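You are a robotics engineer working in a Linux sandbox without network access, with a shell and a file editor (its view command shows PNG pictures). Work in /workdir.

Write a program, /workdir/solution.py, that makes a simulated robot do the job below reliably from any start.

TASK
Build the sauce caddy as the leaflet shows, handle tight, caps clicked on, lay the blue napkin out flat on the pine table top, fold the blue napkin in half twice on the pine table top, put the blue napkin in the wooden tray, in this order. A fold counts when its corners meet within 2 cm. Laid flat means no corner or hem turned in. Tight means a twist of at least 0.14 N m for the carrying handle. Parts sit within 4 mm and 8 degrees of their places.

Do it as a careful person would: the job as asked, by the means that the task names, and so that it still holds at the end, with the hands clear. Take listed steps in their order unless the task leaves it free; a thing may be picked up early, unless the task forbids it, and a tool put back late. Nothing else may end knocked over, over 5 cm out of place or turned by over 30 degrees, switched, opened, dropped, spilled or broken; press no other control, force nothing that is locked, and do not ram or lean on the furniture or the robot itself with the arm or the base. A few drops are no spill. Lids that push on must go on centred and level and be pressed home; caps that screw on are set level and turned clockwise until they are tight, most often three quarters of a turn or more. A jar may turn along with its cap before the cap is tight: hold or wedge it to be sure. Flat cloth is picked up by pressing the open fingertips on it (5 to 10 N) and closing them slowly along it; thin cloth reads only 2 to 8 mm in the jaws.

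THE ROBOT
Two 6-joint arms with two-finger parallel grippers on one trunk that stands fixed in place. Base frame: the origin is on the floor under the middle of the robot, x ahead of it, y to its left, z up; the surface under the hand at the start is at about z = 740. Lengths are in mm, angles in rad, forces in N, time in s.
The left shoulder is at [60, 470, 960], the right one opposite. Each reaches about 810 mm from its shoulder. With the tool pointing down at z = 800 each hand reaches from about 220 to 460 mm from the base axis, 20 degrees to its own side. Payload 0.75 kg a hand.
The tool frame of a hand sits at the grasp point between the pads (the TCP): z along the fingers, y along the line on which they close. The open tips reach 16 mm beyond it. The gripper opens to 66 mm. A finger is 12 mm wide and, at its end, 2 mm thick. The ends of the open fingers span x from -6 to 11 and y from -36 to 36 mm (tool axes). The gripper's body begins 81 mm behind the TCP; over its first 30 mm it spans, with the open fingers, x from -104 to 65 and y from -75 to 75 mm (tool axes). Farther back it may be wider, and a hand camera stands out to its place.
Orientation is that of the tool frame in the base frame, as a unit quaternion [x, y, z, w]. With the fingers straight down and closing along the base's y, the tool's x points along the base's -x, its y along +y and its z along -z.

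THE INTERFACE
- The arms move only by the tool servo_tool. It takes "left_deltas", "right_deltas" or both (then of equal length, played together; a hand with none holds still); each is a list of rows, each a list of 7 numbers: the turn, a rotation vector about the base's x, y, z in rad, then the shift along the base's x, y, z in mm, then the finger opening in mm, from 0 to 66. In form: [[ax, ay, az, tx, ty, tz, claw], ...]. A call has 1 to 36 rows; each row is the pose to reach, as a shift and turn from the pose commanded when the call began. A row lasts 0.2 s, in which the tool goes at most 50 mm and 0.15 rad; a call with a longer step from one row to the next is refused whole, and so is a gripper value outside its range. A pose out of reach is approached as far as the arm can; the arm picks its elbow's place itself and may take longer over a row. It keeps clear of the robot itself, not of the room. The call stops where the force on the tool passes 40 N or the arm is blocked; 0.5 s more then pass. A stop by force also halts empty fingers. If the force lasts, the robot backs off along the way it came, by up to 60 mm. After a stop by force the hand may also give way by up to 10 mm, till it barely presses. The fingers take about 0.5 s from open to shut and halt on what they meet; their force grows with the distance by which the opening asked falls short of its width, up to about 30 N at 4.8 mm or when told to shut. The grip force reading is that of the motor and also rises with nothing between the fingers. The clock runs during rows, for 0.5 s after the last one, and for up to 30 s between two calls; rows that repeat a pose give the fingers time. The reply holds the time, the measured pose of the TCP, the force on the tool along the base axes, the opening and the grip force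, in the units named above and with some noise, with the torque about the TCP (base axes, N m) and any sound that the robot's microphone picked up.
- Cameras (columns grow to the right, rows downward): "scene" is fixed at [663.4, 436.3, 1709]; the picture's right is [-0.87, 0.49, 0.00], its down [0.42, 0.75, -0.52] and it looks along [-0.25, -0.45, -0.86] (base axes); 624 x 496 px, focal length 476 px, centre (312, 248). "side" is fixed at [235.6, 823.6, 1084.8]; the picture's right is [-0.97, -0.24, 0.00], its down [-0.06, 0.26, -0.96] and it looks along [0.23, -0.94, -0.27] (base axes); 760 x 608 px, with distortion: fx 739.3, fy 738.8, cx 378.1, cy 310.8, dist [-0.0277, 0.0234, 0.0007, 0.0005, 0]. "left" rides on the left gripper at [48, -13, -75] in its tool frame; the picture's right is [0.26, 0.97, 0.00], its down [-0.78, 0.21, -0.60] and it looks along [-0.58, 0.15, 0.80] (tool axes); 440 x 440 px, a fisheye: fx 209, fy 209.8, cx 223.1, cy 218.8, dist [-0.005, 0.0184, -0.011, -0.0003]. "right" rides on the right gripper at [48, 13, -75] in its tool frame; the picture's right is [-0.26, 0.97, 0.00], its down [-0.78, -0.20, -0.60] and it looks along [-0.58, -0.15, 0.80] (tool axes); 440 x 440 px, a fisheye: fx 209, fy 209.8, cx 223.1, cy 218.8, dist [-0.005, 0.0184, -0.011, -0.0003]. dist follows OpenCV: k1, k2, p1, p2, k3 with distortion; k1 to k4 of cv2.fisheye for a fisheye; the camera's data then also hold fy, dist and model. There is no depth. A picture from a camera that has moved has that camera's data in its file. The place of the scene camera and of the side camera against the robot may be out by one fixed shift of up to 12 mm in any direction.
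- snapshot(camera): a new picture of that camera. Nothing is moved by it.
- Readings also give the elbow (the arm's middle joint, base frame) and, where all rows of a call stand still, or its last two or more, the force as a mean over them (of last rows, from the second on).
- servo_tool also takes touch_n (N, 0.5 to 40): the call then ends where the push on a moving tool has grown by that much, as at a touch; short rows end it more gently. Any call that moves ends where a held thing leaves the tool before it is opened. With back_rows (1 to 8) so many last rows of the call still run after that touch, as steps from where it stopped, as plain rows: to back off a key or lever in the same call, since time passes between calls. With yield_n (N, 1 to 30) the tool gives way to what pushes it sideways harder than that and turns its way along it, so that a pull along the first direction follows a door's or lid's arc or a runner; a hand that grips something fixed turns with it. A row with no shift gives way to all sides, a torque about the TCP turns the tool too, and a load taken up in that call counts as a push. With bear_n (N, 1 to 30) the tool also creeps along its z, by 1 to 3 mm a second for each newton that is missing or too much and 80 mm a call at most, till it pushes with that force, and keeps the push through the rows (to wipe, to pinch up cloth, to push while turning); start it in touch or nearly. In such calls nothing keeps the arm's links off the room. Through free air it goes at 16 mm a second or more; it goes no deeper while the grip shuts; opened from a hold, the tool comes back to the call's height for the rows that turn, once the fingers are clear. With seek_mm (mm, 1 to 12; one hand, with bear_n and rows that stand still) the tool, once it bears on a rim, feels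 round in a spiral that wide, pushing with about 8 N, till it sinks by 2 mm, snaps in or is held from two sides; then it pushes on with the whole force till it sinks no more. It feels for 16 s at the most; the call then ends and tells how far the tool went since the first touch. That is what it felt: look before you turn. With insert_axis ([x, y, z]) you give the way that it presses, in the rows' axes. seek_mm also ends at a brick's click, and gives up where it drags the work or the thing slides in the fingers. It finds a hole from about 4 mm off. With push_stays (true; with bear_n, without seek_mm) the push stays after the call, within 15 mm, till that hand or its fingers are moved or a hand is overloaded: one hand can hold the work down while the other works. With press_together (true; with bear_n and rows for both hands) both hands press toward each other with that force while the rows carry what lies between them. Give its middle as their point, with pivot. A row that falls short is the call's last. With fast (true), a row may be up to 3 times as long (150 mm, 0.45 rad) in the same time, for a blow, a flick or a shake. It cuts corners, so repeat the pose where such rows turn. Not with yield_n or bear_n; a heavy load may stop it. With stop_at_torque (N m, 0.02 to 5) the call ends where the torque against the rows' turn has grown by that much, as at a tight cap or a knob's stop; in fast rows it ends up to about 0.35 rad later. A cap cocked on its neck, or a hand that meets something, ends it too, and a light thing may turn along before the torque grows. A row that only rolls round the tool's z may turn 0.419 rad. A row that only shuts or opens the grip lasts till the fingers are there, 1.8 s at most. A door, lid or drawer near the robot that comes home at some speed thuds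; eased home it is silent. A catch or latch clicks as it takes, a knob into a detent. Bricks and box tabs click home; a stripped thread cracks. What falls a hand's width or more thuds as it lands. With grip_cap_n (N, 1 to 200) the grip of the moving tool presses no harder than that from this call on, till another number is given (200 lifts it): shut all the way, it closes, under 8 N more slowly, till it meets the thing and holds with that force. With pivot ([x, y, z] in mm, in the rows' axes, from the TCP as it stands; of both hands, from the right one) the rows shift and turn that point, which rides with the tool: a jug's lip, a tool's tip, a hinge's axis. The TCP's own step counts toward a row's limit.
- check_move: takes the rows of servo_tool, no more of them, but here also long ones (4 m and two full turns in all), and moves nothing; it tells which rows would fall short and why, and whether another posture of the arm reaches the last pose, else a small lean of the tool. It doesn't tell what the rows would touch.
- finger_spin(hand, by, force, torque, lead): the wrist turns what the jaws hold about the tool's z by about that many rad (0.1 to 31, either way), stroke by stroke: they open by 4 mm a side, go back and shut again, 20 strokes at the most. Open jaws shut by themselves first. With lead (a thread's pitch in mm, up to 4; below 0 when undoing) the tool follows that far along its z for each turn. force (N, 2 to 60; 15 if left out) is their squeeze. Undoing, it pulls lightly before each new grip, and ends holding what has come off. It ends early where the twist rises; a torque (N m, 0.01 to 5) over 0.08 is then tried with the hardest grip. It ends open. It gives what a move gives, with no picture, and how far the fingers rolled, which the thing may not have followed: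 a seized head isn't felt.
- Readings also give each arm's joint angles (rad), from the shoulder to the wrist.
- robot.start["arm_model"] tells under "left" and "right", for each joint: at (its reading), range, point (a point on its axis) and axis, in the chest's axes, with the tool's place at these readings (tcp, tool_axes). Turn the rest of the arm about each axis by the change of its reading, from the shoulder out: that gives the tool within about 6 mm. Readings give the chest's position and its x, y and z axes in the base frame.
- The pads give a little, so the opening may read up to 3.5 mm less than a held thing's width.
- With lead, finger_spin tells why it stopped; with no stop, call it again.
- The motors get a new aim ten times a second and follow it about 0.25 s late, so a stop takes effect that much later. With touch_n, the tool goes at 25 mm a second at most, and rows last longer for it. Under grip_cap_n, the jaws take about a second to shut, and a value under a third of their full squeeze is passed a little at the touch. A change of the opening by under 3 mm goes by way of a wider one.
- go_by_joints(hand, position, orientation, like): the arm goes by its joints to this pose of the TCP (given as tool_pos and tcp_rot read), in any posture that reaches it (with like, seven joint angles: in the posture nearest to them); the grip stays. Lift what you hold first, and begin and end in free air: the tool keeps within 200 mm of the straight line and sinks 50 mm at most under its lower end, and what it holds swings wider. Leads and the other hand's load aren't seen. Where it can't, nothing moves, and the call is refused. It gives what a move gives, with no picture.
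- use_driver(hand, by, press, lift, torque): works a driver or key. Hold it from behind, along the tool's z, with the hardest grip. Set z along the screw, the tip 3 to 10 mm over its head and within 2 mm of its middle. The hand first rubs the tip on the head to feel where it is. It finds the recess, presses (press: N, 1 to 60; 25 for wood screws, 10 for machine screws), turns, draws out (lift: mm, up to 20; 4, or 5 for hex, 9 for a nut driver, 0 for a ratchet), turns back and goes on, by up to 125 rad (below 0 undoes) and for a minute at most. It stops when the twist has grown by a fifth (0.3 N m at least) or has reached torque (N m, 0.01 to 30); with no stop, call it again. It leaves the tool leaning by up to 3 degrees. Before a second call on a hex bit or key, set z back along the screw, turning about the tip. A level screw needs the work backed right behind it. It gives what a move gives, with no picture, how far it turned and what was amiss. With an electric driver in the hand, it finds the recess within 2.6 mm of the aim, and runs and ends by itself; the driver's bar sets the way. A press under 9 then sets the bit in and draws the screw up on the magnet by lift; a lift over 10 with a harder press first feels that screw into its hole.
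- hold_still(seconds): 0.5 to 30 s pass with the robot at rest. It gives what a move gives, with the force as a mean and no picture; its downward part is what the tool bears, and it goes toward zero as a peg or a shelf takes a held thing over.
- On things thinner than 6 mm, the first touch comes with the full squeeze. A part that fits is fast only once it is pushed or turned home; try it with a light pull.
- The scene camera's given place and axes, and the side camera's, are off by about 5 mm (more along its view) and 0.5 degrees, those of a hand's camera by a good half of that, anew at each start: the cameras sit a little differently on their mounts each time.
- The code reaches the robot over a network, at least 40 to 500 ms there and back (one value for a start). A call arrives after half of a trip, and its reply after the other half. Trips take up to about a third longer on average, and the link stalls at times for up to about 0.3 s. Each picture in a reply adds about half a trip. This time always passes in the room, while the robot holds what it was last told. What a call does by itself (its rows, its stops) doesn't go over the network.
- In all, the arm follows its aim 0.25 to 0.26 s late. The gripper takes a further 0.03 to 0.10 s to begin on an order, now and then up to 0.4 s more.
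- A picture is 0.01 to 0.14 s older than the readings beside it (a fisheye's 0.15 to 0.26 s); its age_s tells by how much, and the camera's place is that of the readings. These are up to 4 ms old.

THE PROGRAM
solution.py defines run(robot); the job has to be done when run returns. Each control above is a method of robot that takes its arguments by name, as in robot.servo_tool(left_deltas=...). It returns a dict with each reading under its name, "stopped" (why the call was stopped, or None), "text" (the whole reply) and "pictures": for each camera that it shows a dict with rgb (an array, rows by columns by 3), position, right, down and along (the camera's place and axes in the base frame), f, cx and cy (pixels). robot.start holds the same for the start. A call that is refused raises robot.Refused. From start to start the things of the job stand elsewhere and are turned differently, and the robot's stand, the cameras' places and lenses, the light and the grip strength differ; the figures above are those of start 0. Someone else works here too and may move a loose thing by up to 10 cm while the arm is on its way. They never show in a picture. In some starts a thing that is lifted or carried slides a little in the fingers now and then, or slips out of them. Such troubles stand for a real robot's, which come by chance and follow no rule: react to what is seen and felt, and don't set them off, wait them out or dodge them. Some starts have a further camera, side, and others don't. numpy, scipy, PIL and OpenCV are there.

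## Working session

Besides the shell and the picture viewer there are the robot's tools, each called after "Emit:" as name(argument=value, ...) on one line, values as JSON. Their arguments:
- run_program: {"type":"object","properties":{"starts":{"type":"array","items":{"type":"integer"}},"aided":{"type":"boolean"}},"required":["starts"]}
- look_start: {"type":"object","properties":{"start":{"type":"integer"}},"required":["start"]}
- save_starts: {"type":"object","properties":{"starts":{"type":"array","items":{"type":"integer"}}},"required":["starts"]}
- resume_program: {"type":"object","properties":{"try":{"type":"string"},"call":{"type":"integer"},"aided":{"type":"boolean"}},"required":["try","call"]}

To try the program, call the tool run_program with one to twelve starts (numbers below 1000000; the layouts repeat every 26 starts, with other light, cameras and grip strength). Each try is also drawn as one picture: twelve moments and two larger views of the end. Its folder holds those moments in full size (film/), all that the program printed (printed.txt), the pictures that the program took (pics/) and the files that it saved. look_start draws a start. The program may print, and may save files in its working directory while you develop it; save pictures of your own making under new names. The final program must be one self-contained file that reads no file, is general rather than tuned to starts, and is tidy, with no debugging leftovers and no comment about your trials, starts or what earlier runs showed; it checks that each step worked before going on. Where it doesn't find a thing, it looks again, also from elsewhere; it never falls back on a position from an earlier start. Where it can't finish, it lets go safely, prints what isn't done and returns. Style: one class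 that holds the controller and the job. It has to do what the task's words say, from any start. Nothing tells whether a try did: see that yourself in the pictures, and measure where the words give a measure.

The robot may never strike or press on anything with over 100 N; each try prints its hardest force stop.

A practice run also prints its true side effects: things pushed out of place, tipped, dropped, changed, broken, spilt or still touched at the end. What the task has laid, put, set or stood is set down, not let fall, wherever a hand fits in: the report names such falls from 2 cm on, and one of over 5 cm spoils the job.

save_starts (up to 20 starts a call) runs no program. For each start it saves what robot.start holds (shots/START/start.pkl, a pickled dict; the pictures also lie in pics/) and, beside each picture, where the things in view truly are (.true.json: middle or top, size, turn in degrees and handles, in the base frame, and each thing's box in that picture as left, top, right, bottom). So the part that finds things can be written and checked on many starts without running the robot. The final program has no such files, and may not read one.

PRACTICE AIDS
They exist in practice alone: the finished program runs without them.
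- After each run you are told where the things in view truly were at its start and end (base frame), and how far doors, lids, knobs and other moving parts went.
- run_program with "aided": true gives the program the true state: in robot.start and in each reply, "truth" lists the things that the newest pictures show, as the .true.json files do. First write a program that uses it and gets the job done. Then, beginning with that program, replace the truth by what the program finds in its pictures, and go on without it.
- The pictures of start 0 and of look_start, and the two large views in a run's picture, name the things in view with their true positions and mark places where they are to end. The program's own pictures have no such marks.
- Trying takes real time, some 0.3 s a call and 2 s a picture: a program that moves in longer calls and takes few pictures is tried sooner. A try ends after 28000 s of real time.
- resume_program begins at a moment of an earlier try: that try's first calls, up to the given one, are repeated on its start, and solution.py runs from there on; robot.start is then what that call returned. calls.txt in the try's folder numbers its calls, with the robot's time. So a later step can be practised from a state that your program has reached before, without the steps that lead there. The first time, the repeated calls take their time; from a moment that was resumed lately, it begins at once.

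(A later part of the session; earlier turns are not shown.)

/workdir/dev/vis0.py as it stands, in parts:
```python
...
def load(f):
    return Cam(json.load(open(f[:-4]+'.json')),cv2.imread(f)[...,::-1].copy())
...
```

```bash
cd /workdir/dev; cat build.py hooks.py cx.py t.py wrap.py; cat cl lg bc.py; cat traced.txt
```

```text
"""build.py final | build.py dev 'python statements using job'"""
import sys,glob
src=''.join(open(f).read() for f in sorted(glob.glob('/workdir/src/*.py')))
open('/workdir/dev/sol.py','w').write(src)
if len(sys.argv)>1:
    if sys.argv[1]=='dev':
        body=sys.argv[2] if len(sys.argv)>2 else 'job.run()'
        if body.endswith('.py'): body=open(body).read()
        src+='\n\nBODY='+repr(body)+'\n'+open('/workdir/dev/wrap.py').read()
    open('/workdir/solution.py','w').write(src)
compile(src,'x','exec')
np.set_printoptions(precision=2,suppress=True,linewidth=200)
TNAME={'caddy':'sauce caddy','salt':'salt shaker','handle':'carrying handle','tray':'wooden tray','table':'pine table top','leaflet':'leaflet',**{f'{c} bottle':f'{c} squeeze bottle' for c in SAUCES},**{f'{c} cap':f'{c} nozzle cap' for c in SAUCES}}
class DevJob(Job):
    logfile='log.txt'
    def __init__(s,robot):
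        s.T={t['name']:t for t in robot.start.get('truth',[])};s.views=[]
        super().__init__(robot)
    def say(s,*a):
        with open(s.logfile,'a') as f: print('%d t%.0f'%(s.robot.n,s.reading['t']),*a,file=f)
    def dump(s):
        return {k:v for k,v in vars(s).items() if k not in('robot','reading','views','things','arms','logfile')}|dict(
          things={n:{k:(v.name if k=='base' and v else v) for k,v in vars(t).items() if k not in('pose','unknowns')} for n,t in s.things.items()},
          arms={h:{k:(v.name if k=='load' and v else v) for k,v in vars(a).items()} for h,a in s.arms.items()})
    @classmethod
    def restore(c,robot,run,n):
        f=open(f'/workdir/runs/{run}/states.pkl','rb')
        while True:
            m,d=pickle.load(f)
            if m==n:break
        s=c.__new__(c);s.robot=robot;robot.n=n;s.reading=dict(robot.start);vars(s).update(d)
        s.things={k:Record(**t) for k,t in d['things'].items()};s.arms={h:Record(**a) for h,a in d['arms'].items()}
        for t in s.things.values():t.base=s.things.get(t.base)
        for a in s.arms.values():a.load=s.things.get(a.load)
        return s
    def keep(s):
        if s.logfile=='log.txt':
            with open('states.pkl','ab') as f:pickle.dump((s.robot.n,s.dump()),f)
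    def call(s,control,**k):
        s.keep()
        r=super().call(control,**k)
        s.T.update({t['name']:t for t in r.get('truth',[])})
        x=[l.replace('; the commanded pose is now the measured one','')[:150] for l in r['text'].split('\n') if l and not l.startswith(('left_','right_','chest','t:','stops so far','left joints','right joints'))]
        if control!='snapshot' and (x or r['stopped']): s.say('  <',control,{a:b for a,b in k.items() if 'deltas' not in a and a!='insert_axis'},'STOP' if r['stopped'] else '',x)
        return r
    def truth(s,name): return s.T.get(TNAME.get(name,name))
    def tr(s,name):
        t=s.truth(name)
        return t and '[T %s z%s tilt %s yaw %s]'%(t['centre'][:2],t['foot_top_z'],t.get('tilt'),t['yaw'])
    def measure(s,views,thing,*a,**k):
        p=thing.pos;r=super().measure(views,thing,*a,**k)
        if len(views)<6 and not(len(a)>2 and a[2][0]==5):s.say('  measure',thing.name,thing.pos.round(1),'d',(thing.pos-p).round(1),'axis',np.degrees(thing.rot[:2,2]).round(1),'share %.2f'%r,s.tr(thing.name) or '')
        return r
    def settle(s,hand,pose,*a,**k):
        n=s.robot.n;r=super().settle(hand,pose,*a,**k);p,R=s.tool(hand)
        s.say('  settle',s.robot.n-n,(p-pose[0]).round(1),np.degrees(turn_vector(R@pose[1].T)).round(1));return r
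    def press(s,hand,*a,**k):
        p=s.tool(hand)[0];r=super().press(hand,*a,**k);L=s.arms[hand].load
        s.say('  press',a,k,'moved',(s.tool(hand)[0]-p).round(1),'F',s.reading[hand+'_ft_force'],'gap',s.gap(hand),'load-seat',(L.pos-s.seat(L)[0]).round(1) if L is not None and L.base is not None else '');return r
def _short(x):
    if isinstance(x,Record):return getattr(x,'name','rec')
    if isinstance(x,np.ndarray):return str(x.round(1).tolist()) if x.size<13 and x.shape!=(3,3) else 'arr'
    if isinstance(x,(list,tuple)):return '('+','.join(map(_short,x[:6]))+')'
    if isinstance(x,dict):return '{'+','.join(f'{k}:{_short(v)}' for k,v in x.items())+'}'
    if isinstance(x,float):return '%.2f'%x
    return getattr(x,'__name__',str(x))
def _trace(name):
    def f(s,*a,**k):
        s.say('>',name,_short(a));r=getattr(Job,name)(s,*a,**k)
        if r is not None:s.say('=',name,_short(r),'gaps',s.gap('left'),s.gap('right'))
        return r
    if hasattr(Job,name):setattr(DevJob,name,f)
for _n in open('/workdir/dev/traced.txt').read().split():_trace(_n)
def _draw(s,tag,vs,o,marks=()):
    t=s.truth('blue napkin');c=np.array([420.,0,TABLE+2]) if o is None else (o.min(0)+o.max(0))/2
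    s.say('NAP',tag,*([np.array(t['own_corners']).astype(int).tolist(),t.get('lies_open'),t.get('top_z')] if t else []),'gaps',s.gap('left'),s.gap('right'))
    P=grid(c,220,220,1).reshape(441,441,3).transpose(1,0,2)[::-1,::-1]
    acc=0;W=0
    for v in vs:
        px=project(v,P);w=(sample(v.free,px)*(sample(np.maximum(v.maps['cloth'],v.maps['bare']),px)+.01)*v.focal[0]/norm(P-v.pos)*abs(unit(P-v.pos)[...,2]))**8+1e-25
        acc=acc+w[...,None]*sample(v.smooth,px)/s.cameras[v.name].pine*(200,160,105);W=W+w[...,None]
    im=np.ascontiguousarray((255*np.clip(acc/W,0,1)**.8).astype(np.uint8)[...,::-1])
    uv=lambda p:(220-(np.asarray(p,float)-c)[...,1::-1])
    if o is not None:
        dots(im,uv(o[::4]),1,(0,255,255),4)
        K=corners_of(o);s.say('   area %.0f'%area(o)**.5,[(*k.pos[:2].astype(int).tolist(),int(np.degrees(k.angle)),int(k.blunt)) for k in K])
        for k in K:dots(im,uv(k.pos),1,(0,160,0),20)
    if t:
        for i,p in enumerate(t['own_corners']):dots(im,uv(p),1,(0,0,255),14);cv2.putText(im,str(i),tuple((uv(p)+4).astype(int).tolist()),0,.45,(0,0,255))
    for m in marks:dots(im,uv(m),1,(255,255,255),24)
    cv2.putText(im,f'{s.robot.n} {tag} {c[:2].astype(int)}',(3,14),0,.5,(0,0,0))
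    if s.logfile=='log.txt':cv2.imwrite('top_%04d.png'%s.robot.n,im)
    return im
DevJob.draw=_draw
def dots(im,uv,sc,col,r=7):
    for u in np.reshape(uv,(-1,2)):
        if np.abs(u).max()<2000:cv2.circle(im,tuple((((u+.5)*sc-.5)*8).astype(int).tolist()),r,col,-1,cv2.LINE_AA,3)
def _hang(s,tag):
    s.look('side' if 'side' in s.cameras else 'scene');t=s.truth('blue napkin')
    s.say('HANG',tag,*([np.array(t['own_corners']).astype(int).tolist()] if t else []),'tips',s.fingertips('left').round(),s.fingertips('right').round(),'span %.1f'%norm(s.fingertips('left')-s.fingertips('right')),'Fy',s.reading['left_ft_force'][1],s.reading['right_ft_force'][1],'g',s.gap('left'),s.gap('right'))
DevJob.hang=_hang
# cloth experiment helpers, exec'd in the dev wrapper
def nap(tag='',cams=('scene',)):
    vs=[job.look(c) for c in cams if c in job.cameras];t=job.truth('blue napkin')
    job.say('NAP',tag,np.array(t['own_corners']).astype(int).tolist(),t.get('lies_open'),t.get('top_z'),'gaps',job.gap('left'),job.gap('right'))
    return np.array(t['own_corners'],float)
def rows(gaps,**k):
    r=job.call('servo_tool',**k,**{h+'_deltas':[[0]*6+[float(x)] for x in g] for h,g in gaps.items()})
    for h,g in gaps.items():job.arms[h].gap=float(g[-1])
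    return r
def tip(p,rot,z=None):
    c=min([np.array([-1.5,0,16]),np.array([9,0,16])],key=lambda c:(rot@c)[2]) if abs(rot[2,0])>.05 else np.array([3.7,0,16])
    return at_height(p,p[2] if z is None else TABLE+z)-rot@c,rot
def pinch(h,p,rot,w=36,z=4,force=6,go=True):
    job.arms[h].gap=w
    if go:job.travel(h,tip(p,rot,z+45))
    job.settle(h,tip(p,rot,z+8),2.)
    job.move(h,tip(p,rot,-1),speed=.15,touch_n=8)
    job.press(h,force,6)
    a=job.tool(h)[0];job.look(h)
    rows({h:list(np.linspace(w,0,int(w/4)+1))+[0,0,0]},bear_n=force,insert_axis=[0,0,-1])
    job.say('pinch',h,(a-tip(p,rot,0)[0]).round(1),(job.tool(h)[0]-tip(p,rot,0)[0]).round(1),job.gap(h));job.look(h)
def both(ways,speed=.5,**k):
    return job.follow({h:job.line(h,w) for h,w in ways.items()},speed,**k)
_cnt=[0]
def top(tag,cams=('scene','left','right'),views=None):
    vs=views or [job.look(c) for c in cams]
    o=cloth_outline(vs,np.array([420,0,TABLE+2.]),260,500,2)
    job.draw(tag,vs,o)
    return o

def held(*hs):
    if min(job.gap(h) for h in hs)<.4: raise RuntimeError('lost')
def fold(spots,targets,u,peak=115,lean=.7,zend=7):
    assert job.pinch(spots)
    for h in spots:job.look(h)
    S={h:at_height(s.pos,TABLE) for h,s in spots.items()};R={h:job.tool(h)[1] for h in spots};ax=np.cross(UP,u)
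    R={h:pointing(bearing(r[:,1])-np.pi/2) if len(spots)==1 else r for h,r in R.items()}
    def W(*st):return {h:[(S[h]+(at_height(targets[h],TABLE)-S[h])*t+UP*z,turn(ax*l)@R[h]) for t,z,l in st] for h in spots}
    job.lead(W((.15,.6*peak,0),(.35,.93*peak,0),(.5,peak,.1*lean)),.4,rest=1);job.hang('peak')
    job.lead(W((.68,.9*peak,.4*lean),(.87,.55*peak,.8*lean),(.97,25,lean)),.4,rest=1);job.hang('near')
    for h in spots:job.look(h)
    for i in range(2):job.lead(W((1,zend,lean)),.3,rest=1)
    job.hang('down')
    job.slide_fingers(list(spots),14.);job.hang('open')
    job.lead({h:[(job.fingertips(h)-u*45,job.tool(h)[1]),(job.fingertips(h)-u*50+UP*80,job.tool(h)[1])] for h in spots},.3,rest=1);job.hang('off')
def fold(spots,targets,u,peak=85,lean=0,zend=7,gap=14.):
    assert job.pinch(spots)
    for h in spots:job.look(h)
    S={h:at_height(s.pos,TABLE) for h,s in spots.items()};R={h:job.tool(h)[1] for h in spots};ax=np.cross(UP,u)
    R={h:pointing(bearing(r[:,1])-np.pi/2) if len(spots)==1 else r for h,r in R.items()}
    def W(*st):return {h:[(S[h]+(at_height(targets[h],TABLE)-S[h])*t+UP*z,turn(ax*l)@R[h]) for t,z,l in st] for h in spots}
    job.lead(W((.2,.5*peak,0),(.4,.88*peak,0),(.55,peak,.1*lean)),.4,rest=1);job.hang('peak')
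    job.lead(W((.7,.9*peak,.4*lean),(.87,.55*peak,.8*lean),(.95,28,lean)),.4,rest=1);job.hang('near')
    for h in spots:job.look(h)
    for i in range(2):job.lead(W((1,zend,lean)),.3,rest=1)
    job.hang('down')
    job.slide_fingers(list(spots),gap);job.hang('open')
    job.lead({h:[(at_height(job.fingertips(h)+u*50,TABLE+zend),job.tool(h)[1])] for h in spots},.2,rest=1);job.hang('stroked')
    job.lead({h:[(job.fingertips(h)+UP*80,job.tool(h)[1])] for h in spots},.5,rest=1)
#resume 030_start23 536
c=np.array([405.,0,TABLE])
Q=quadrangle(job.view_napkin(c));job.say(Q[:,:2].round().tolist())
assert job.fold(Q,np.array([-1.,0,0]),HANDS,6)
Q=quadrangle(job.view_napkin(c-(50,0,0)));job.say(Q[:,:2].round().tolist());job.look('side')
assert job.fold(Q,np.array([0,-1.,0]),['left'],10)
Q=quadrangle(job.view_napkin(c-(50,50,0)));job.say(Q[:,:2].round().tolist());job.look('side')
import pickle, traceback, time as _time
cv2.setNumThreads(1)
class Recorder:
    def __init__(s,rb):
        s.rb=rb;s.start=rb.start;s.Refused=rb.Refused;s.f=open('rec.pkl','wb');s.n=0;s.put('start',{},rb.start)
    def put(s,name,k,r):
        r=dict(r);r['pictures']={c:{**p,'rgb':cv2.imencode('.png',p['rgb'])[1]} for c,p in r.get('pictures',{}).items()}
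        pickle.dump((name,k,r),s.f);s.f.flush()
    def __getattr__(s,name):
        def f(**k):
            r=getattr(s.rb,name)(**k);s.n+=1;s.put(name,k,r);return r
        return f
exec(open('/workdir/dev/hooks.py').read())
def run(robot):
    m=__import__('re').match(r'#resume (\S+) (\d+)',BODY)
    job=DevJob.restore(Recorder(robot),m[1],int(m[2])) if m else DevJob(Recorder(robot));t0=_time.time()
    try: exec(open('/workdir/dev/cx.py').read()+BODY,{**globals(),'job':job})
    except Exception:
        job.say(traceback.format_exc());print(traceback.format_exc().splitlines()[-1])
    job.keep();job.say('END real',round(_time.time()-t0),'cpu',round(_time.process_time()))
#!/bin/bash
/workdir/dev/lg $@ | grep -v -E "settle| press " | sed -E 's/, /,/g; s/\. / /g; s/\.\]/]/g; s/ Fy [^g]*/ /'
#!/bin/bash
# lg run start from to
awk -v a=${3:-0} -v b=${4:-99999} '($1+0>=a && $1+0<=b) || $1+0==0' /workdir/runs/$(printf %03d $1)_start$2/log.txt | sed -E 's/ gaps .*//; s/  +/ /g; s/\[ /[/g; s/ \]/]/g; s/\.0([],])/\1/g; s/the force on the tool changed by as much.*/touch/; s/stopped in row/row/; s/axis \[-?0\. -?0\.\] //; s/servo_tool //' | cut -c1-${W:-200}
"""bc.py run start size cols files...: crops round the blue, montage; files are globs in pics/ or top*"""
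import cv2,numpy as np,sys,glob
d=f'/workdir/runs/{int(sys.argv[1]):03d}_start{sys.argv[2]}/';S=int(sys.argv[3]);C=int(sys.argv[4])
def crop(f):
    im=cv2.imread(f)
    if 'top_' in f:return cv2.resize(im,(S,S),interpolation=cv2.INTER_AREA)
    g=cv2.GaussianBlur(im,(0,0),1).astype(float);b=((g[...,0]+3)/(g[...,2]+3)>1.35).astype(np.uint8)
    n,l,st,_=cv2.connectedComponentsWithStats(b)
    if n<2:return cv2.resize(im,(S,S))
    x,y,w,h,_=st[1+st[1:,4].argmax()]
    s=max(w,h)+40;c=cv2.getRectSubPix(im,(int(s),int(s)),(float(x+w/2),float(y+h/2)))
    c=cv2.resize((255*(c/255)**.7).astype(np.uint8),(S,S),interpolation=cv2.INTER_CUBIC)
    cv2.putText(c,f.split('/')[-1][:-4],(3,14),0,.5,(0,0,0));return c
fs=[f for g in sys.argv[5:] for f in sorted(glob.glob(d+('' if g.startswith('top') else 'pics/')+g+'.png'))]
L=[crop(f) for f in fs];L+=[L[0]*0]*(-len(L)%C)
cv2.imwrite('/workdir/v/a.png',np.vstack([np.hstack(L[i:i+C]) for i in range(0,len(L),C)]))
route pick set_down look_at fit lower locate seated pinch spread trail
```

```bash
cd /workdir; cat src/20_vision.py
```

```text
# ---------------------------------------------------------------- pictures

def lens(view, x, y):
    k = view.dist
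    r2 = np.minimum(x * x + y * y, 1)
    gain = 1 + r2 * (k[0] + r2 * (k[1] + r2 * k[4]))
    return np.stack([x * gain + 2 * k[2] * x * y + k[3] * (r2 + 2 * x * x),
                     y * gain + 2 * k[3] * x * y + k[2] * (r2 + 2 * y * y)], -1)


def fisheye_gain(view, angle):
    return np.polyval(np.r_[view.dist[3::-1], 1], np.minimum(angle * angle, 1.7))


def project(view, points):
    local = (np.asarray(points, float) - view.pos) @ view.rot
    if view.fisheye:
        radius = np.hypot(local[..., 0], local[..., 1]) + 1e-9
        angle = np.arctan2(radius, local[..., 2])
        plane = local[..., :2] * (angle * fisheye_gain(view, angle) / radius)[..., None]
    else:
        depth = np.maximum(local[..., 2], 1)
        plane = lens(view, local[..., 0] / depth, local[..., 1] / depth)
    return plane * view.focal + view.centre


def rays(view, pixels):
    plane = (np.asarray(pixels, float) - view.centre) / view.focal
    if view.fisheye:
        angle = radius = norm(plane)[..., None] + 1e-9
        for _ in range(5):
            angle = radius / fisheye_gain(view, angle)
        local = np.concatenate([plane * np.sin(angle) / radius, np.cos(angle)], -1)
    else:
        ideal = plane
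        for _ in range(5):
            ideal = ideal + plane - lens(view, ideal[..., 0], ideal[..., 1])
        local = unit(np.concatenate([ideal, np.ones_like(ideal[..., :1])], -1))
    return local @ view.rot.T


def sample(image, pixels):
    """The image's values at these pixels, scaled to 0..1; 0 outside it."""
    flat = np.clip(pixels, -9, 9999).astype(np.float32).reshape(-1, 2)
    padded = np.zeros(((len(flat) // 256 + 1) * 256, 2), np.float32)
    padded[:len(flat)] = flat
    values = cv2.remap(image, padded.reshape(-1, 256, 2), None, cv2.INTER_LINEAR)
    values = values.reshape(-1, *image.shape[2:])[:len(flat)]
    return values.reshape(np.shape(pixels)[:-1] + image.shape[2:]) / np.float32(255)


def ramp(x, zero, one):
    return np.clip((x - zero) / (one - zero), 0, 1)


def smoothed(rgb):
    return cv2.GaussianBlur(rgb.astype(np.float32), (0, 0), .7) + 4


def pine_colour(rgb):
    """The table's colour, which serves as a camera's white balance."""
    image = smoothed(rgb)
    warm, cool = np.log(image[..., 0] / image[..., 1]), np.log(image[..., 2] / image[..., 1])
    wood = (warm > .05) & (warm < .55) & (cool < -.3) & (cool > -.85) & (image[..., 1] > 70)
    return np.median(image[wood], 0) if wood.sum() > 500 else np.array([190., 148., 92.])


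def colour_maps(rgb, pine):
    """How much each pixel looks like each material, 0..255."""
    red, green, blue = cv2.split(np.log(smoothed(rgb) / pine.astype(np.float32)))
    a, b = red - green, blue - green
    maps = dict(
        red=ramp(a, .42, .6),
        green=ramp(a, -.3, -.5) * ramp(b, .35, .15),
        yellow=ramp(b, -.3, -.55) * ramp(a, -.2, -.1) * ramp(a, .35, .25),
        blue=ramp(b - a, .8, 1.05) * ramp(b, .4, .55) * ramp(a, -.3, -.45),
        brown=(ramp(a + .35 * b, .04, .09) * ramp(a, -.1, -.04) * ramp(a, .6, .48)
               * ramp(green, -.15, -.35)),
        white=ramp(b, .09, .2) * ramp(b - a, 1, .8) * ramp(green, -1, -.75) * ramp(a, .05, -.03),
        dark=ramp(red, -.85, -1.15) * ramp(a, .04, -.02) * ramp(a, -.5, -.4) * ramp(b - a, 1, .85),
        pine=ramp(abs(a), .14, .08) * ramp(abs(b + .03), .28, .18) * ramp(green, -.9, -.7))
    # Toward its outline a glossy part mirrors the table, and only a tint of its own colour is left.
    maps.update({'red tint': ramp(a, .2, .48) * ramp(b, -.5, -.35),
                 'green tint': ramp(a + b, -.18, -.5) * ramp(a, -.07, -.2),
                 'yellow tint': ramp(b, -.2, -.5) * ramp(a, -.2, -.1) * ramp(a, .35, .25)})
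    maps['bare'] = ramp(b - a, .65, .2)
    maps['cloth'] = cv2.dilate(maps['blue'], np.ones((5, 5))) * (1 - maps['bare'])
    for colour in SAUCES:
        maps[colour + ' tint'] = np.maximum(maps[colour], maps[colour + ' tint'])
    return {name: (value * 255).astype(np.uint8) for name, value in maps.items()}


def blank_out(mask, pixels, margin):
    """Clears the hull of these pixels in a mask."""
    hull = cv2.convexHull(np.clip(pixels, -2000, 2000).astype(np.int32))
    cv2.fillConvexPoly(mask, hull, 0)
    cv2.polylines(mask, [hull], True, 0, 2 * margin)


def finger_pieces(gap):
    """Convex clouds of points, in the tool frame, that cover the two fingers."""
    sections = np.array([(16, -1.5, 9, 0, 2), (-24, -16, 17, 3.5, 19), (-33, -19, 25, 4.5, 25),
                         (-45, -24, 29, 5, 28), (-72, -27, 27, 5, 28)])
    for side, (a, b) in product((-1, 1), zip(sections, sections[1:])):
        yield np.array([(x, side * (gap / 2 + y), z) for z, x0, x1, y0, y1 in np.linspace(a, b, 3)
                        for x, y in product(np.linspace(x0, x1, 3), np.linspace(y0, y1, 3))])


# ---------------------------------------------------------------- finding things

def template(kind):
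    """Points that lie within and just outside a thing's outline; x faces the camera if round."""
    if kind == 'leaflet':
        slope = np.array([LEAFLET_LEAN, 0, LEAFLET_HEIGHT])
        across = np.linspace(15 - LEAFLET_HALF, LEAFLET_HALF - 15, 9)
        inside = [slope * .05 + (0, y, 0) for y in across]
        inside += [slope * t + (0, y, 0) for t in (.15, .3, .45, .6) for y in across[[0, -1]]]
        outside = [(-14, y, 0) for y in across]
        outside += [(x, y * (LEAFLET_HALF + 18), z) for x, z in ((4, 0), (8, 12), (14, 24))
                    for y in (-1, 1)]
        return np.array(inside), np.array(outside, float)
    if kind in BOX:
        half_x, half_y, top = BOX[kind]
        edge = np.array([rot_z(k * np.pi / 2) @ (1, t, 0)
                         for k in range(4) for t in np.linspace(-.9, .9, 5)])
        margin = {'caddy': 9, 'tray': 12, 'table': 18}[kind]
        inside = edge * (half_x - margin, half_y - margin, 0) + UP * top * .7
        outside = edge * (half_x + 2 * margin, half_y + 2 * margin, 0) + UP * top / 2
        return np.vstack([(25, 0, top / 2), inside]), outside
    if kind == 'handle':
        return np.vstack([UP * 128, ring(9, 123, 6), ring(9, 134, 6)]), np.vstack(
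            [ring(23, 128, 4)[1::2], ring(23, 116, 8)[[1, 7]], ring(23, 140, 8)[3:6]])
    radius, top = {'bottle': (22.5, 80), 'cap': (16, 14), 'salt': (22.5, 72)}[kind]
    inside = [UP * top / 2] + [ring(radius - 6, top * t, 6) for t in (.2, .5, .85)]
    outside = [ring(radius + 8, top * t, 4)[1::2] for t in (.3, .8)]
    outside += [ring(radius + 8, -2, 8)[[7, 0, 1]], ring(radius + 8, top + 10, 8)[3:6]]
    return np.vstack(inside), np.vstack(outside)


def contrast(view, thing, places, yaw):
    """How well the thing stands out at each place, and how far the view can tell."""
    inside, outside = template(thing.kind)
    points = np.vstack([inside, outside])
    if thing.kind in PROFILE:
        toward = unit((view.pos - places) * (1, 1, 0))
        axes = np.stack([toward, np.cross(UP, toward), np.broadcast_to(UP, toward.shape)], 1)
    else:
        axes = rot_z(yaw).T
    pixels = project(view, places[:, None] + points @ axes)
    seen = sample({'table': view.free, 'leaflet': view.open}.get(thing.kind, view.real), pixels)
    like = sample(view.maps[thing.colour], pixels)
    if thing.kind == 'leaflet':
        like = (like + 1 - sample(view.maps['pine'], pixels)) / 2
    parts = slice(len(inside)), slice(len(inside), None)
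    inner, outer = [(like * seen)[:, part].sum(1) / (seen[:, part].sum(1) + .5) for part in parts]
    share = np.minimum(*[seen[:, part].mean(1) for part in parts])
    detail = ramp(view.focal[0] / norm(places - view.pos), .15, .6)
    return inner - 1.3 * outer, ramp(share, .1 if thing.kind == 'table' else .35, .85) * detail


def search(views, thing, places, yaws=(0.,)):
    """The place and yaw at which the views together show the thing best, with a score."""
    if thing.kind not in ('table', 'leaflet'):
        core = places + template(thing.kind)[0][0]
        votes = sum(sample(np.minimum(view.maps[thing.colour], view.real), project(view, core))
                    for view in views)
        places = places[votes >= .35 * votes.max()]
    best = (-np.inf, None, None)
    for yaw in yaws:
        scores, weights = np.array([contrast(view, thing, places, yaw)
                                    for view in views]).transpose(1, 0, 2)
        total = (scores * weights).sum(0) / (weights.sum(0) + .04 + .04 * len(views))
        if total.max() > best[0]:
            best = (float(total.max()), places[total.argmax()].copy(), yaw)
    return best


def brassiness(view, pos, rot):
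    """How much yellower the middle of the caddy's -y side is than its ends, and how well it is seen."""
    half, _, top = BOX['caddy']
    patches = np.array([[(x + dx, -half, top / 2 + dz) for dx in (-9, -3, 3, 9) for dz in (-3, 0, 3)]
                        for x in (-36, -6, 6, 36)]) @ rot.T + pos
    pixels, sight = project(view, patches), view.pos - patches[1, 0]
    colours = sample(view.smooth, pixels).mean(1) + .015
    yellow = np.log(colours[:, 1] / colours[:, 2])
    rows = -top * view.focal[0] * (sight @ rot[:, 1]) / (sight @ sight)
    clear = min(sample(view.open, pixels).mean(1).min(),
                sample(view.maps['brown'], pixels[[0, 3]]).mean(1).min())
    return yellow[1:3].min() - yellow[[0, 3]].max(), ramp(rows, 2, 7) * ramp(clear, .4, .8)


# ---------------------------------------------------------------- measuring things

def round_outline(profile, eye):
    """Points, tangents and outward normals along a round thing's outline, seen from eye."""
    knots = np.array([(0, profile[0][1]), *profile, (0, profile[-1][1])], float)
    steps = np.diff(knots, axis=0)
    lengths = norm(steps)
    out, up = steps[:, 1] / lengths, -steps[:, 0] / lengths
    distance = np.hypot(eye[0], eye[1]) + 1e-6
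    angles = (np.arange(40) + .5) * np.pi / 20
    facing = (out[:, None] * (distance * np.cos(angles) - knots[:-1, :1])
              + (up * (eye[2] - knots[:-1, 1]))[:, None])
    rows = []
    for i in range(1, len(knots) - 1):
        if steps[i - 1, 0] * steps[i, 1] > steps[i - 1, 1] * steps[i, 0]:
            rows += [(*knots[i], angle, 0, 0, 1, out[i - 1] + out[i], up[i - 1] + up[i])
                     for angle in angles[facing[i - 1] * facing[i] < 0]
                     ][::max(1, int(18 / knots[i, 0]))]
        if abs(out[i]) > 1e-6:
            cosine = (knots[i, 0] - up[i] * (eye[2] - knots[i, 1]) / out[i]) / distance
            count = int(lengths[i] / 3) if abs(cosine) < 1 else 0
            rows += [(*(knots[i] + steps[i] * (j + .5) / count), side * np.arccos(cosine),
                      *steps[i] / lengths[i], 0, out[i], up[i])
                     for j in range(count) for side in (-1, 1)]
    radius, z, angle, along_r, along_z, around, out_r, out_z = np.array(rows).T
    c, s = np.cos(angle + bearing(eye)), np.sin(angle + bearing(eye))
    points = np.c_[radius * c, radius * s, z]
    tangents = np.c_[along_r * c - around * s, along_r * s + around * c, along_z]
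    normals = unit(np.cross(tangents, points - eye))
    normals *= np.sign((normals * np.c_[out_r * c, out_r * s, out_z]).sum(1))[:, None]
    beside = points + normals * .8
    sight = beside[:, None] + unit(beside - eye)[:, None] * (
        np.linspace(-1.1, 1.1, 111)[:, None] * knots[-1, 1])
    body = np.interp(sight[..., 2], knots[:, 1] + 1e-6 * np.arange(len(knots)), knots[:, 0])
    clear = (norm(sight[..., :2]) >= body).all(1)
    return points[clear], tangents[clear], normals[clear]


def box_outline(size, eye):
    parts = []
    for k in range(4):
        normal, tangent, _ = rot_z(k * np.pi / 2).T
        reach, half = size[k % 2], size[1 - k % 2]
        along = np.linspace(-.92, .92, int(20 + half / 8))[:, None] * half
        points = normal * reach + along * tangent + UP * (0 if eye @ normal > reach else size[2])
        parts.append([points, np.tile(tangent, along.shape), np.tile(normal, along.shape)])
    return np.concatenate(parts, 1)


def outlines(thing, eye):
    """The thing's edges as (points, tangents, normals, material within), in its own frame."""
    if thing.kind in PROFILE:
        edge = np.array(round_outline(PROFILE[thing.kind], eye))
        if thing.fitted:
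            edge = edge[:, edge[0, :, 2] + thing.pos[2] > TABLE + BOX['caddy'][2] + 2]
        if thing.kind == 'handle':
            knob = edge[0, :, 2] > 113
            return [(*edge[:, knob], 'brown'), (*edge[:, ~knob], None)]
        return [(*edge, None if thing.kind == 'salt' else thing.colour + ' tint')]
    if thing.kind == 'hem':
        edge = box_outline((40, thing.half, 0), eye)
        edge[0, :, 0] -= 40
        return [(*edge[:, edge[2, :, 0] > -.5], thing.colour)]
    edge = box_outline(BOX[thing.kind], eye)
    if thing.kind == 'table':
        edge = edge[:, edge[2, :, 0] < .5]
    found = [(*edge, thing.colour)]
    if thing.kind == 'caddy':
        spokes = ring(1, 0, 32)
        found += [(spokes * WELL_RADIUS + (x * WELL_OFFSET, y * WELL_OFFSET, BOX['caddy'][2]),
                   np.cross(UP, spokes), spokes, 'well') for x, y in WELL_OF.values()]
    return found


def trace(view, thing, edge, reach):
    """Finds an expected edge within reach pixels; returns its sighting."""
    local, tangents, normals, material = edge
    points = local @ thing.rot.T + thing.pos
    pixels = project(view, points)
    across = unit((project(view, points + tangents @ thing.rot.T * .2) - pixels)[:, ::-1] * (1, -1))
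    outward = project(view, points + normals @ thing.rot.T * .2) - pixels
    across *= np.sign((outward * across).sum(1))[:, None]
    offsets = np.arange(-reach - 2.5, reach + 2.6, .5)
    lines = pixels[:, None] + across[:, None] * offsets[:, None]
    colours, free = sample(view.smooth, lines), sample(view.free, lines)
    light = colours.mean(2)
    slope = norm(colours[:, 6:-4] - colours[:, 4:-6])
    score = slope / (light[:, 5:-5] + .08)
    if material == 'finger':
        score *= (light[:, 10:] > 1.3 * light[:, :-10]) * sample(view.maps['dark'], lines)[:, :-10]
        free[:] = 1
    elif material == 'well':
        wood = sample(view.maps['brown'], lines)
        score *= (light[:, 7:-3] > light[:, 3:-7]) * wood[:, 10:] * wood[:, :-10]
    elif material:
        like = sample(view.maps[material], lines)
        score = np.sqrt(score) * .4 * np.clip(like[:, :-10] - like[:, 10:], 0, 1)
    offsets = offsets[5:-5]
    peak = np.zeros_like(slope, bool)
    peak[:, 2:-2] = (slope[:, 2:-2] >= slope[:, 1:-3]) & (slope[:, 2:-2] >= slope[:, 3:-1])
    score = score * peak * np.exp(-.5 * (offsets / reach) ** 2)
    row, best = np.arange(len(local)), score.argmax(1).clip(2, len(offsets) - 3)
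    linear = colours ** GAMMA
    before, middle, after = [norm(linear[row, best + k + 2] - linear[row, best + k]) for k in (2, 4, 6)]
    shift = offsets[best] + np.clip(
        .5 * (before - after) / np.minimum(before - 2 * middle + after, -1e-6), -.9, .9)
    good = ((score[row, best] > .04) & (free[row, best + 1] > .99) & (free[row, best + 9] > .99)
            & (free[:, free.shape[1] // 2] > .99) & ((points - view.pos) @ view.rot[:, 2] > 10))
    return Record(view=view, thing=thing, points=local[good], across=across[good],
                  pixels=(pixels + across * shift[:, None])[good],
                  expected=int((free[:, free.shape[1] // 2] > .99).sum()))


def unknown(sigma):
    """Values to be estimated, each expected within its sigma of zero."""
    return Record(value=np.zeros(len(sigma)), sigma=np.array(sigma, float))


def displaced(pose, twist):
    return compose(pose, (twist[3:], turn(twist[:3])))


def on_table(thing):
    """How far a fit may turn and shift a thing that stands on the table."""
    return [0, 0, .2 * (thing.kind in ('caddy', 'tray')), 30, 30, 0]


def loosen(thing, sigma, frame=None):
    """Lets a fit turn and shift the thing about a frame (its own by default)."""
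    frame = frame or (thing.pos, thing.rot)
    within = compose(invert(frame), (thing.pos, thing.rot))
    change = unknown(np.maximum(sigma, 1e-5))
    thing.unknowns = [change]
    thing.pose = lambda: compose(displaced(frame, change.value), within)
    return change


def sensitivity(frame, columns, size):
    """Updates a view's or a thing's pose; returns how it turns and shifts with the unknowns."""
    frame.pos, frame.rot = frame.pose()
    result = np.zeros((6, size))
    for block in frame.unknowns:
        for i, column in enumerate(columns.get(id(block), ())):
            block.value[i] += 1e-5
            pos, rot = frame.pose()
            block.value[i] -= 1e-5
            spin = rot @ frame.rot.T
            result[:, column] = np.r_[spin[2, 1], spin[0, 2], spin[1, 0], pos - frame.pos] / 1e-5
    return result


def misfit(sighting, shift=0.):
    points = sighting.points @ sighting.thing.rot.T + sighting.thing.pos + shift
    return ((project(sighting.view, points) - sighting.pixels) * sighting.across).sum(1)


def adjust(sightings, blocks, noise, rounds=4):
    """Robust least squares: fits the blocks of unknowns to the sightings."""
    sigma = np.concatenate([block.sigma for block in blocks])
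    ends = np.cumsum([len(block.sigma) for block in blocks])
    columns = {id(b): np.arange(end - len(b.sigma), end) for b, end in zip(blocks, ends)}
    frames = {id(frame): frame for s in sightings for frame in (s.view, s.thing)}
    for tolerance in np.geomspace(2 * noise, .7 * noise, rounds):
        moves = {key: sensitivity(frame, columns, len(sigma)) for key, frame in frames.items()}
        normal = np.diag(sigma ** -2.)
        gradient = np.concatenate([block.value for block in blocks]) / sigma ** 2
        for s in sightings:
            error = misfit(s)
            pull = np.stack([misfit(s, step) - error for step in np.eye(3) * .01], 1) / .01
            points = s.points @ s.thing.rot.T + s.thing.pos
            rows = np.c_[np.cross(points - s.thing.pos, pull), pull,
                         -np.cross(points - s.view.pos, pull), -pull]
            weighted = rows.T / (1 + (error / tolerance) ** 2) ** 2 / noise ** 2
            chain = np.vstack([moves[id(s.thing)], moves[id(s.view)]])
            normal += chain.T @ (weighted @ rows) @ chain
            gradient += chain.T @ (weighted @ error)
        step = np.linalg.solve(normal, gradient)
        for block in blocks:
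            block.value -= step[columns[id(block)]]
    for frame in frames.values():
        frame.pos, frame.rot = frame.pose()
```

```bash
cd /workdir; dev/cl 34 23; python3 dev/bc.py 34 23 300 5 '*side' 'top*'; cat shots/0/*scene.true.json | python3 -c "
import json,sys
for t in json.load(sys.stdin):
    if 'napkin' in t['name'] or 'tray' in t['name']: print(t)"
```

```text
540 t1170 NAP view [[284,-135,758],[561,-130,747],[553,154,749],[264,152,744]] 0.93 758.0
540 t1170 area 281 [(558,-129,82,1),(546,147,95,3),(267,148,85,1),(282,-131,108,5)]
540 t1170 [[552,-131],[542,152],[269,152],[275,-141]]
544 t1176 measure hem [549.9 10.3 742] d [2.8 0 0] share 0.43 
544 t1176 > pinch ({left:rec,right:rec})
548 t1183 HANG pressed [[284,-135,758],[565,-127,744],[554,152,750],[264,152,744]] tips [541 137 742] [547 -115 744] span 252.4 g 44.2 44.3
550 t1192 = pinch True
552 t1196 HANG peak [[303,-138,758],[393,-124,837],[386,149,857],[281,147,744]] tips [386 136 835] [393 -119 838] span 255.4 g 1.9 1.8
555 t1196 measure hem [289.3 -1 742] d [-0.8 -7.1 0] share 0.72 
557 t1200 HANG near [[303,-138,759],[328,-135,760],[319,141,785],[280,147,745]] tips [318 129 764] [329 -129 762] span 258.3 g 1.9 1.8
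560 t1204 HANG down [[302,-142,741],[325,-132,745],[315,142,766],[269,145,745]] tips [314 129 745] [326 -126 747] span 255.5 g 1.6 1.8
562 t1206 HANG open [[300,-142,743],[329,-125,753],[320,142,765],[268,145,745]] tips [314 129 745] [325 -127 745] span 256.7 g 13.8 13.8
568 t1214 NAP view [[278,-142,741],[302,-120,770],[266,128,776],[269,148,744]] 0.45 776.0
568 t1214 area 192 [(392,-147,93,3),(399,147,91,0),(272,143,89,2),(279,-143,91,3)]
568 t1214 [[403,-147],[403,147],[273,143],[276,-143]]
572 t1222 measure hem [335.2 146.9 742] d [-3 1.9 0] share 0.54 
572 t1222 > pinch ({left:rec})
575 t1226 HANG pressed [[277,-142,741],[302,-120,770],[266,127,775],[270,148,744]] tips [337 139 741] [357 -224 982] span 436.0 g 43.7 65.2
577 t1235 = pinch True
579 t1239 HANG peak [[278,-135,741],[306,-112,769],[327,-67,770],[252,85,744]] tips [341 -27 820] [357 -224 983] span 256.5 g 1.3 65.2
581 t1239 measure hem [339.2 -137.6 742] d [0.3 -10.7 0] share 0.50 
583 t1243 HANG near [[278,-135,741],[297,-111,769],[329,-102,742],[238,23,741]] tips [339 -99 761] [357 -225 983] span 255.1 g 1.3 65.2
586 t1247 HANG down [[277,-136,741],[297,-112,768],[333,-103,742],[237,15,741]] tips [338 -108 750] [357 -225 983] span 261.2 g 1.3 65.2
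588 t1249 HANG open [[277,-136,741],[298,-111,768],[334,-104,742],[233,19,741]] tips [339 -110 752] [357 -225 983] span 258.6 g 14.3 65.2
594 t1259 NAP view [[277,-151,741],[298,-126,768],[334,-120,742],[233,6,741]] 0.3 768.0
594 t1259 area 154 [(390,-156,97,2),(407,-9,115,3),(279,53,99,4),(233,3,78,5),(279,-153,91,3)]
594 t1259 [[396,-155],[409,-8],[235,70],[295,-152]]
595 t1259 END real 172 cpu 3cat: 'shots/0/*scene.true.json': No such file or directory
Traceback (most recent call last):
  File "<string>", line 3, in <module>
    for t in json.load(sys.stdin):
             ~~~~~~~~~^^^^^^^^^^^
json.decoder.JSONDecodeError: Expecting value: line 1 column 1 (char 0)
```

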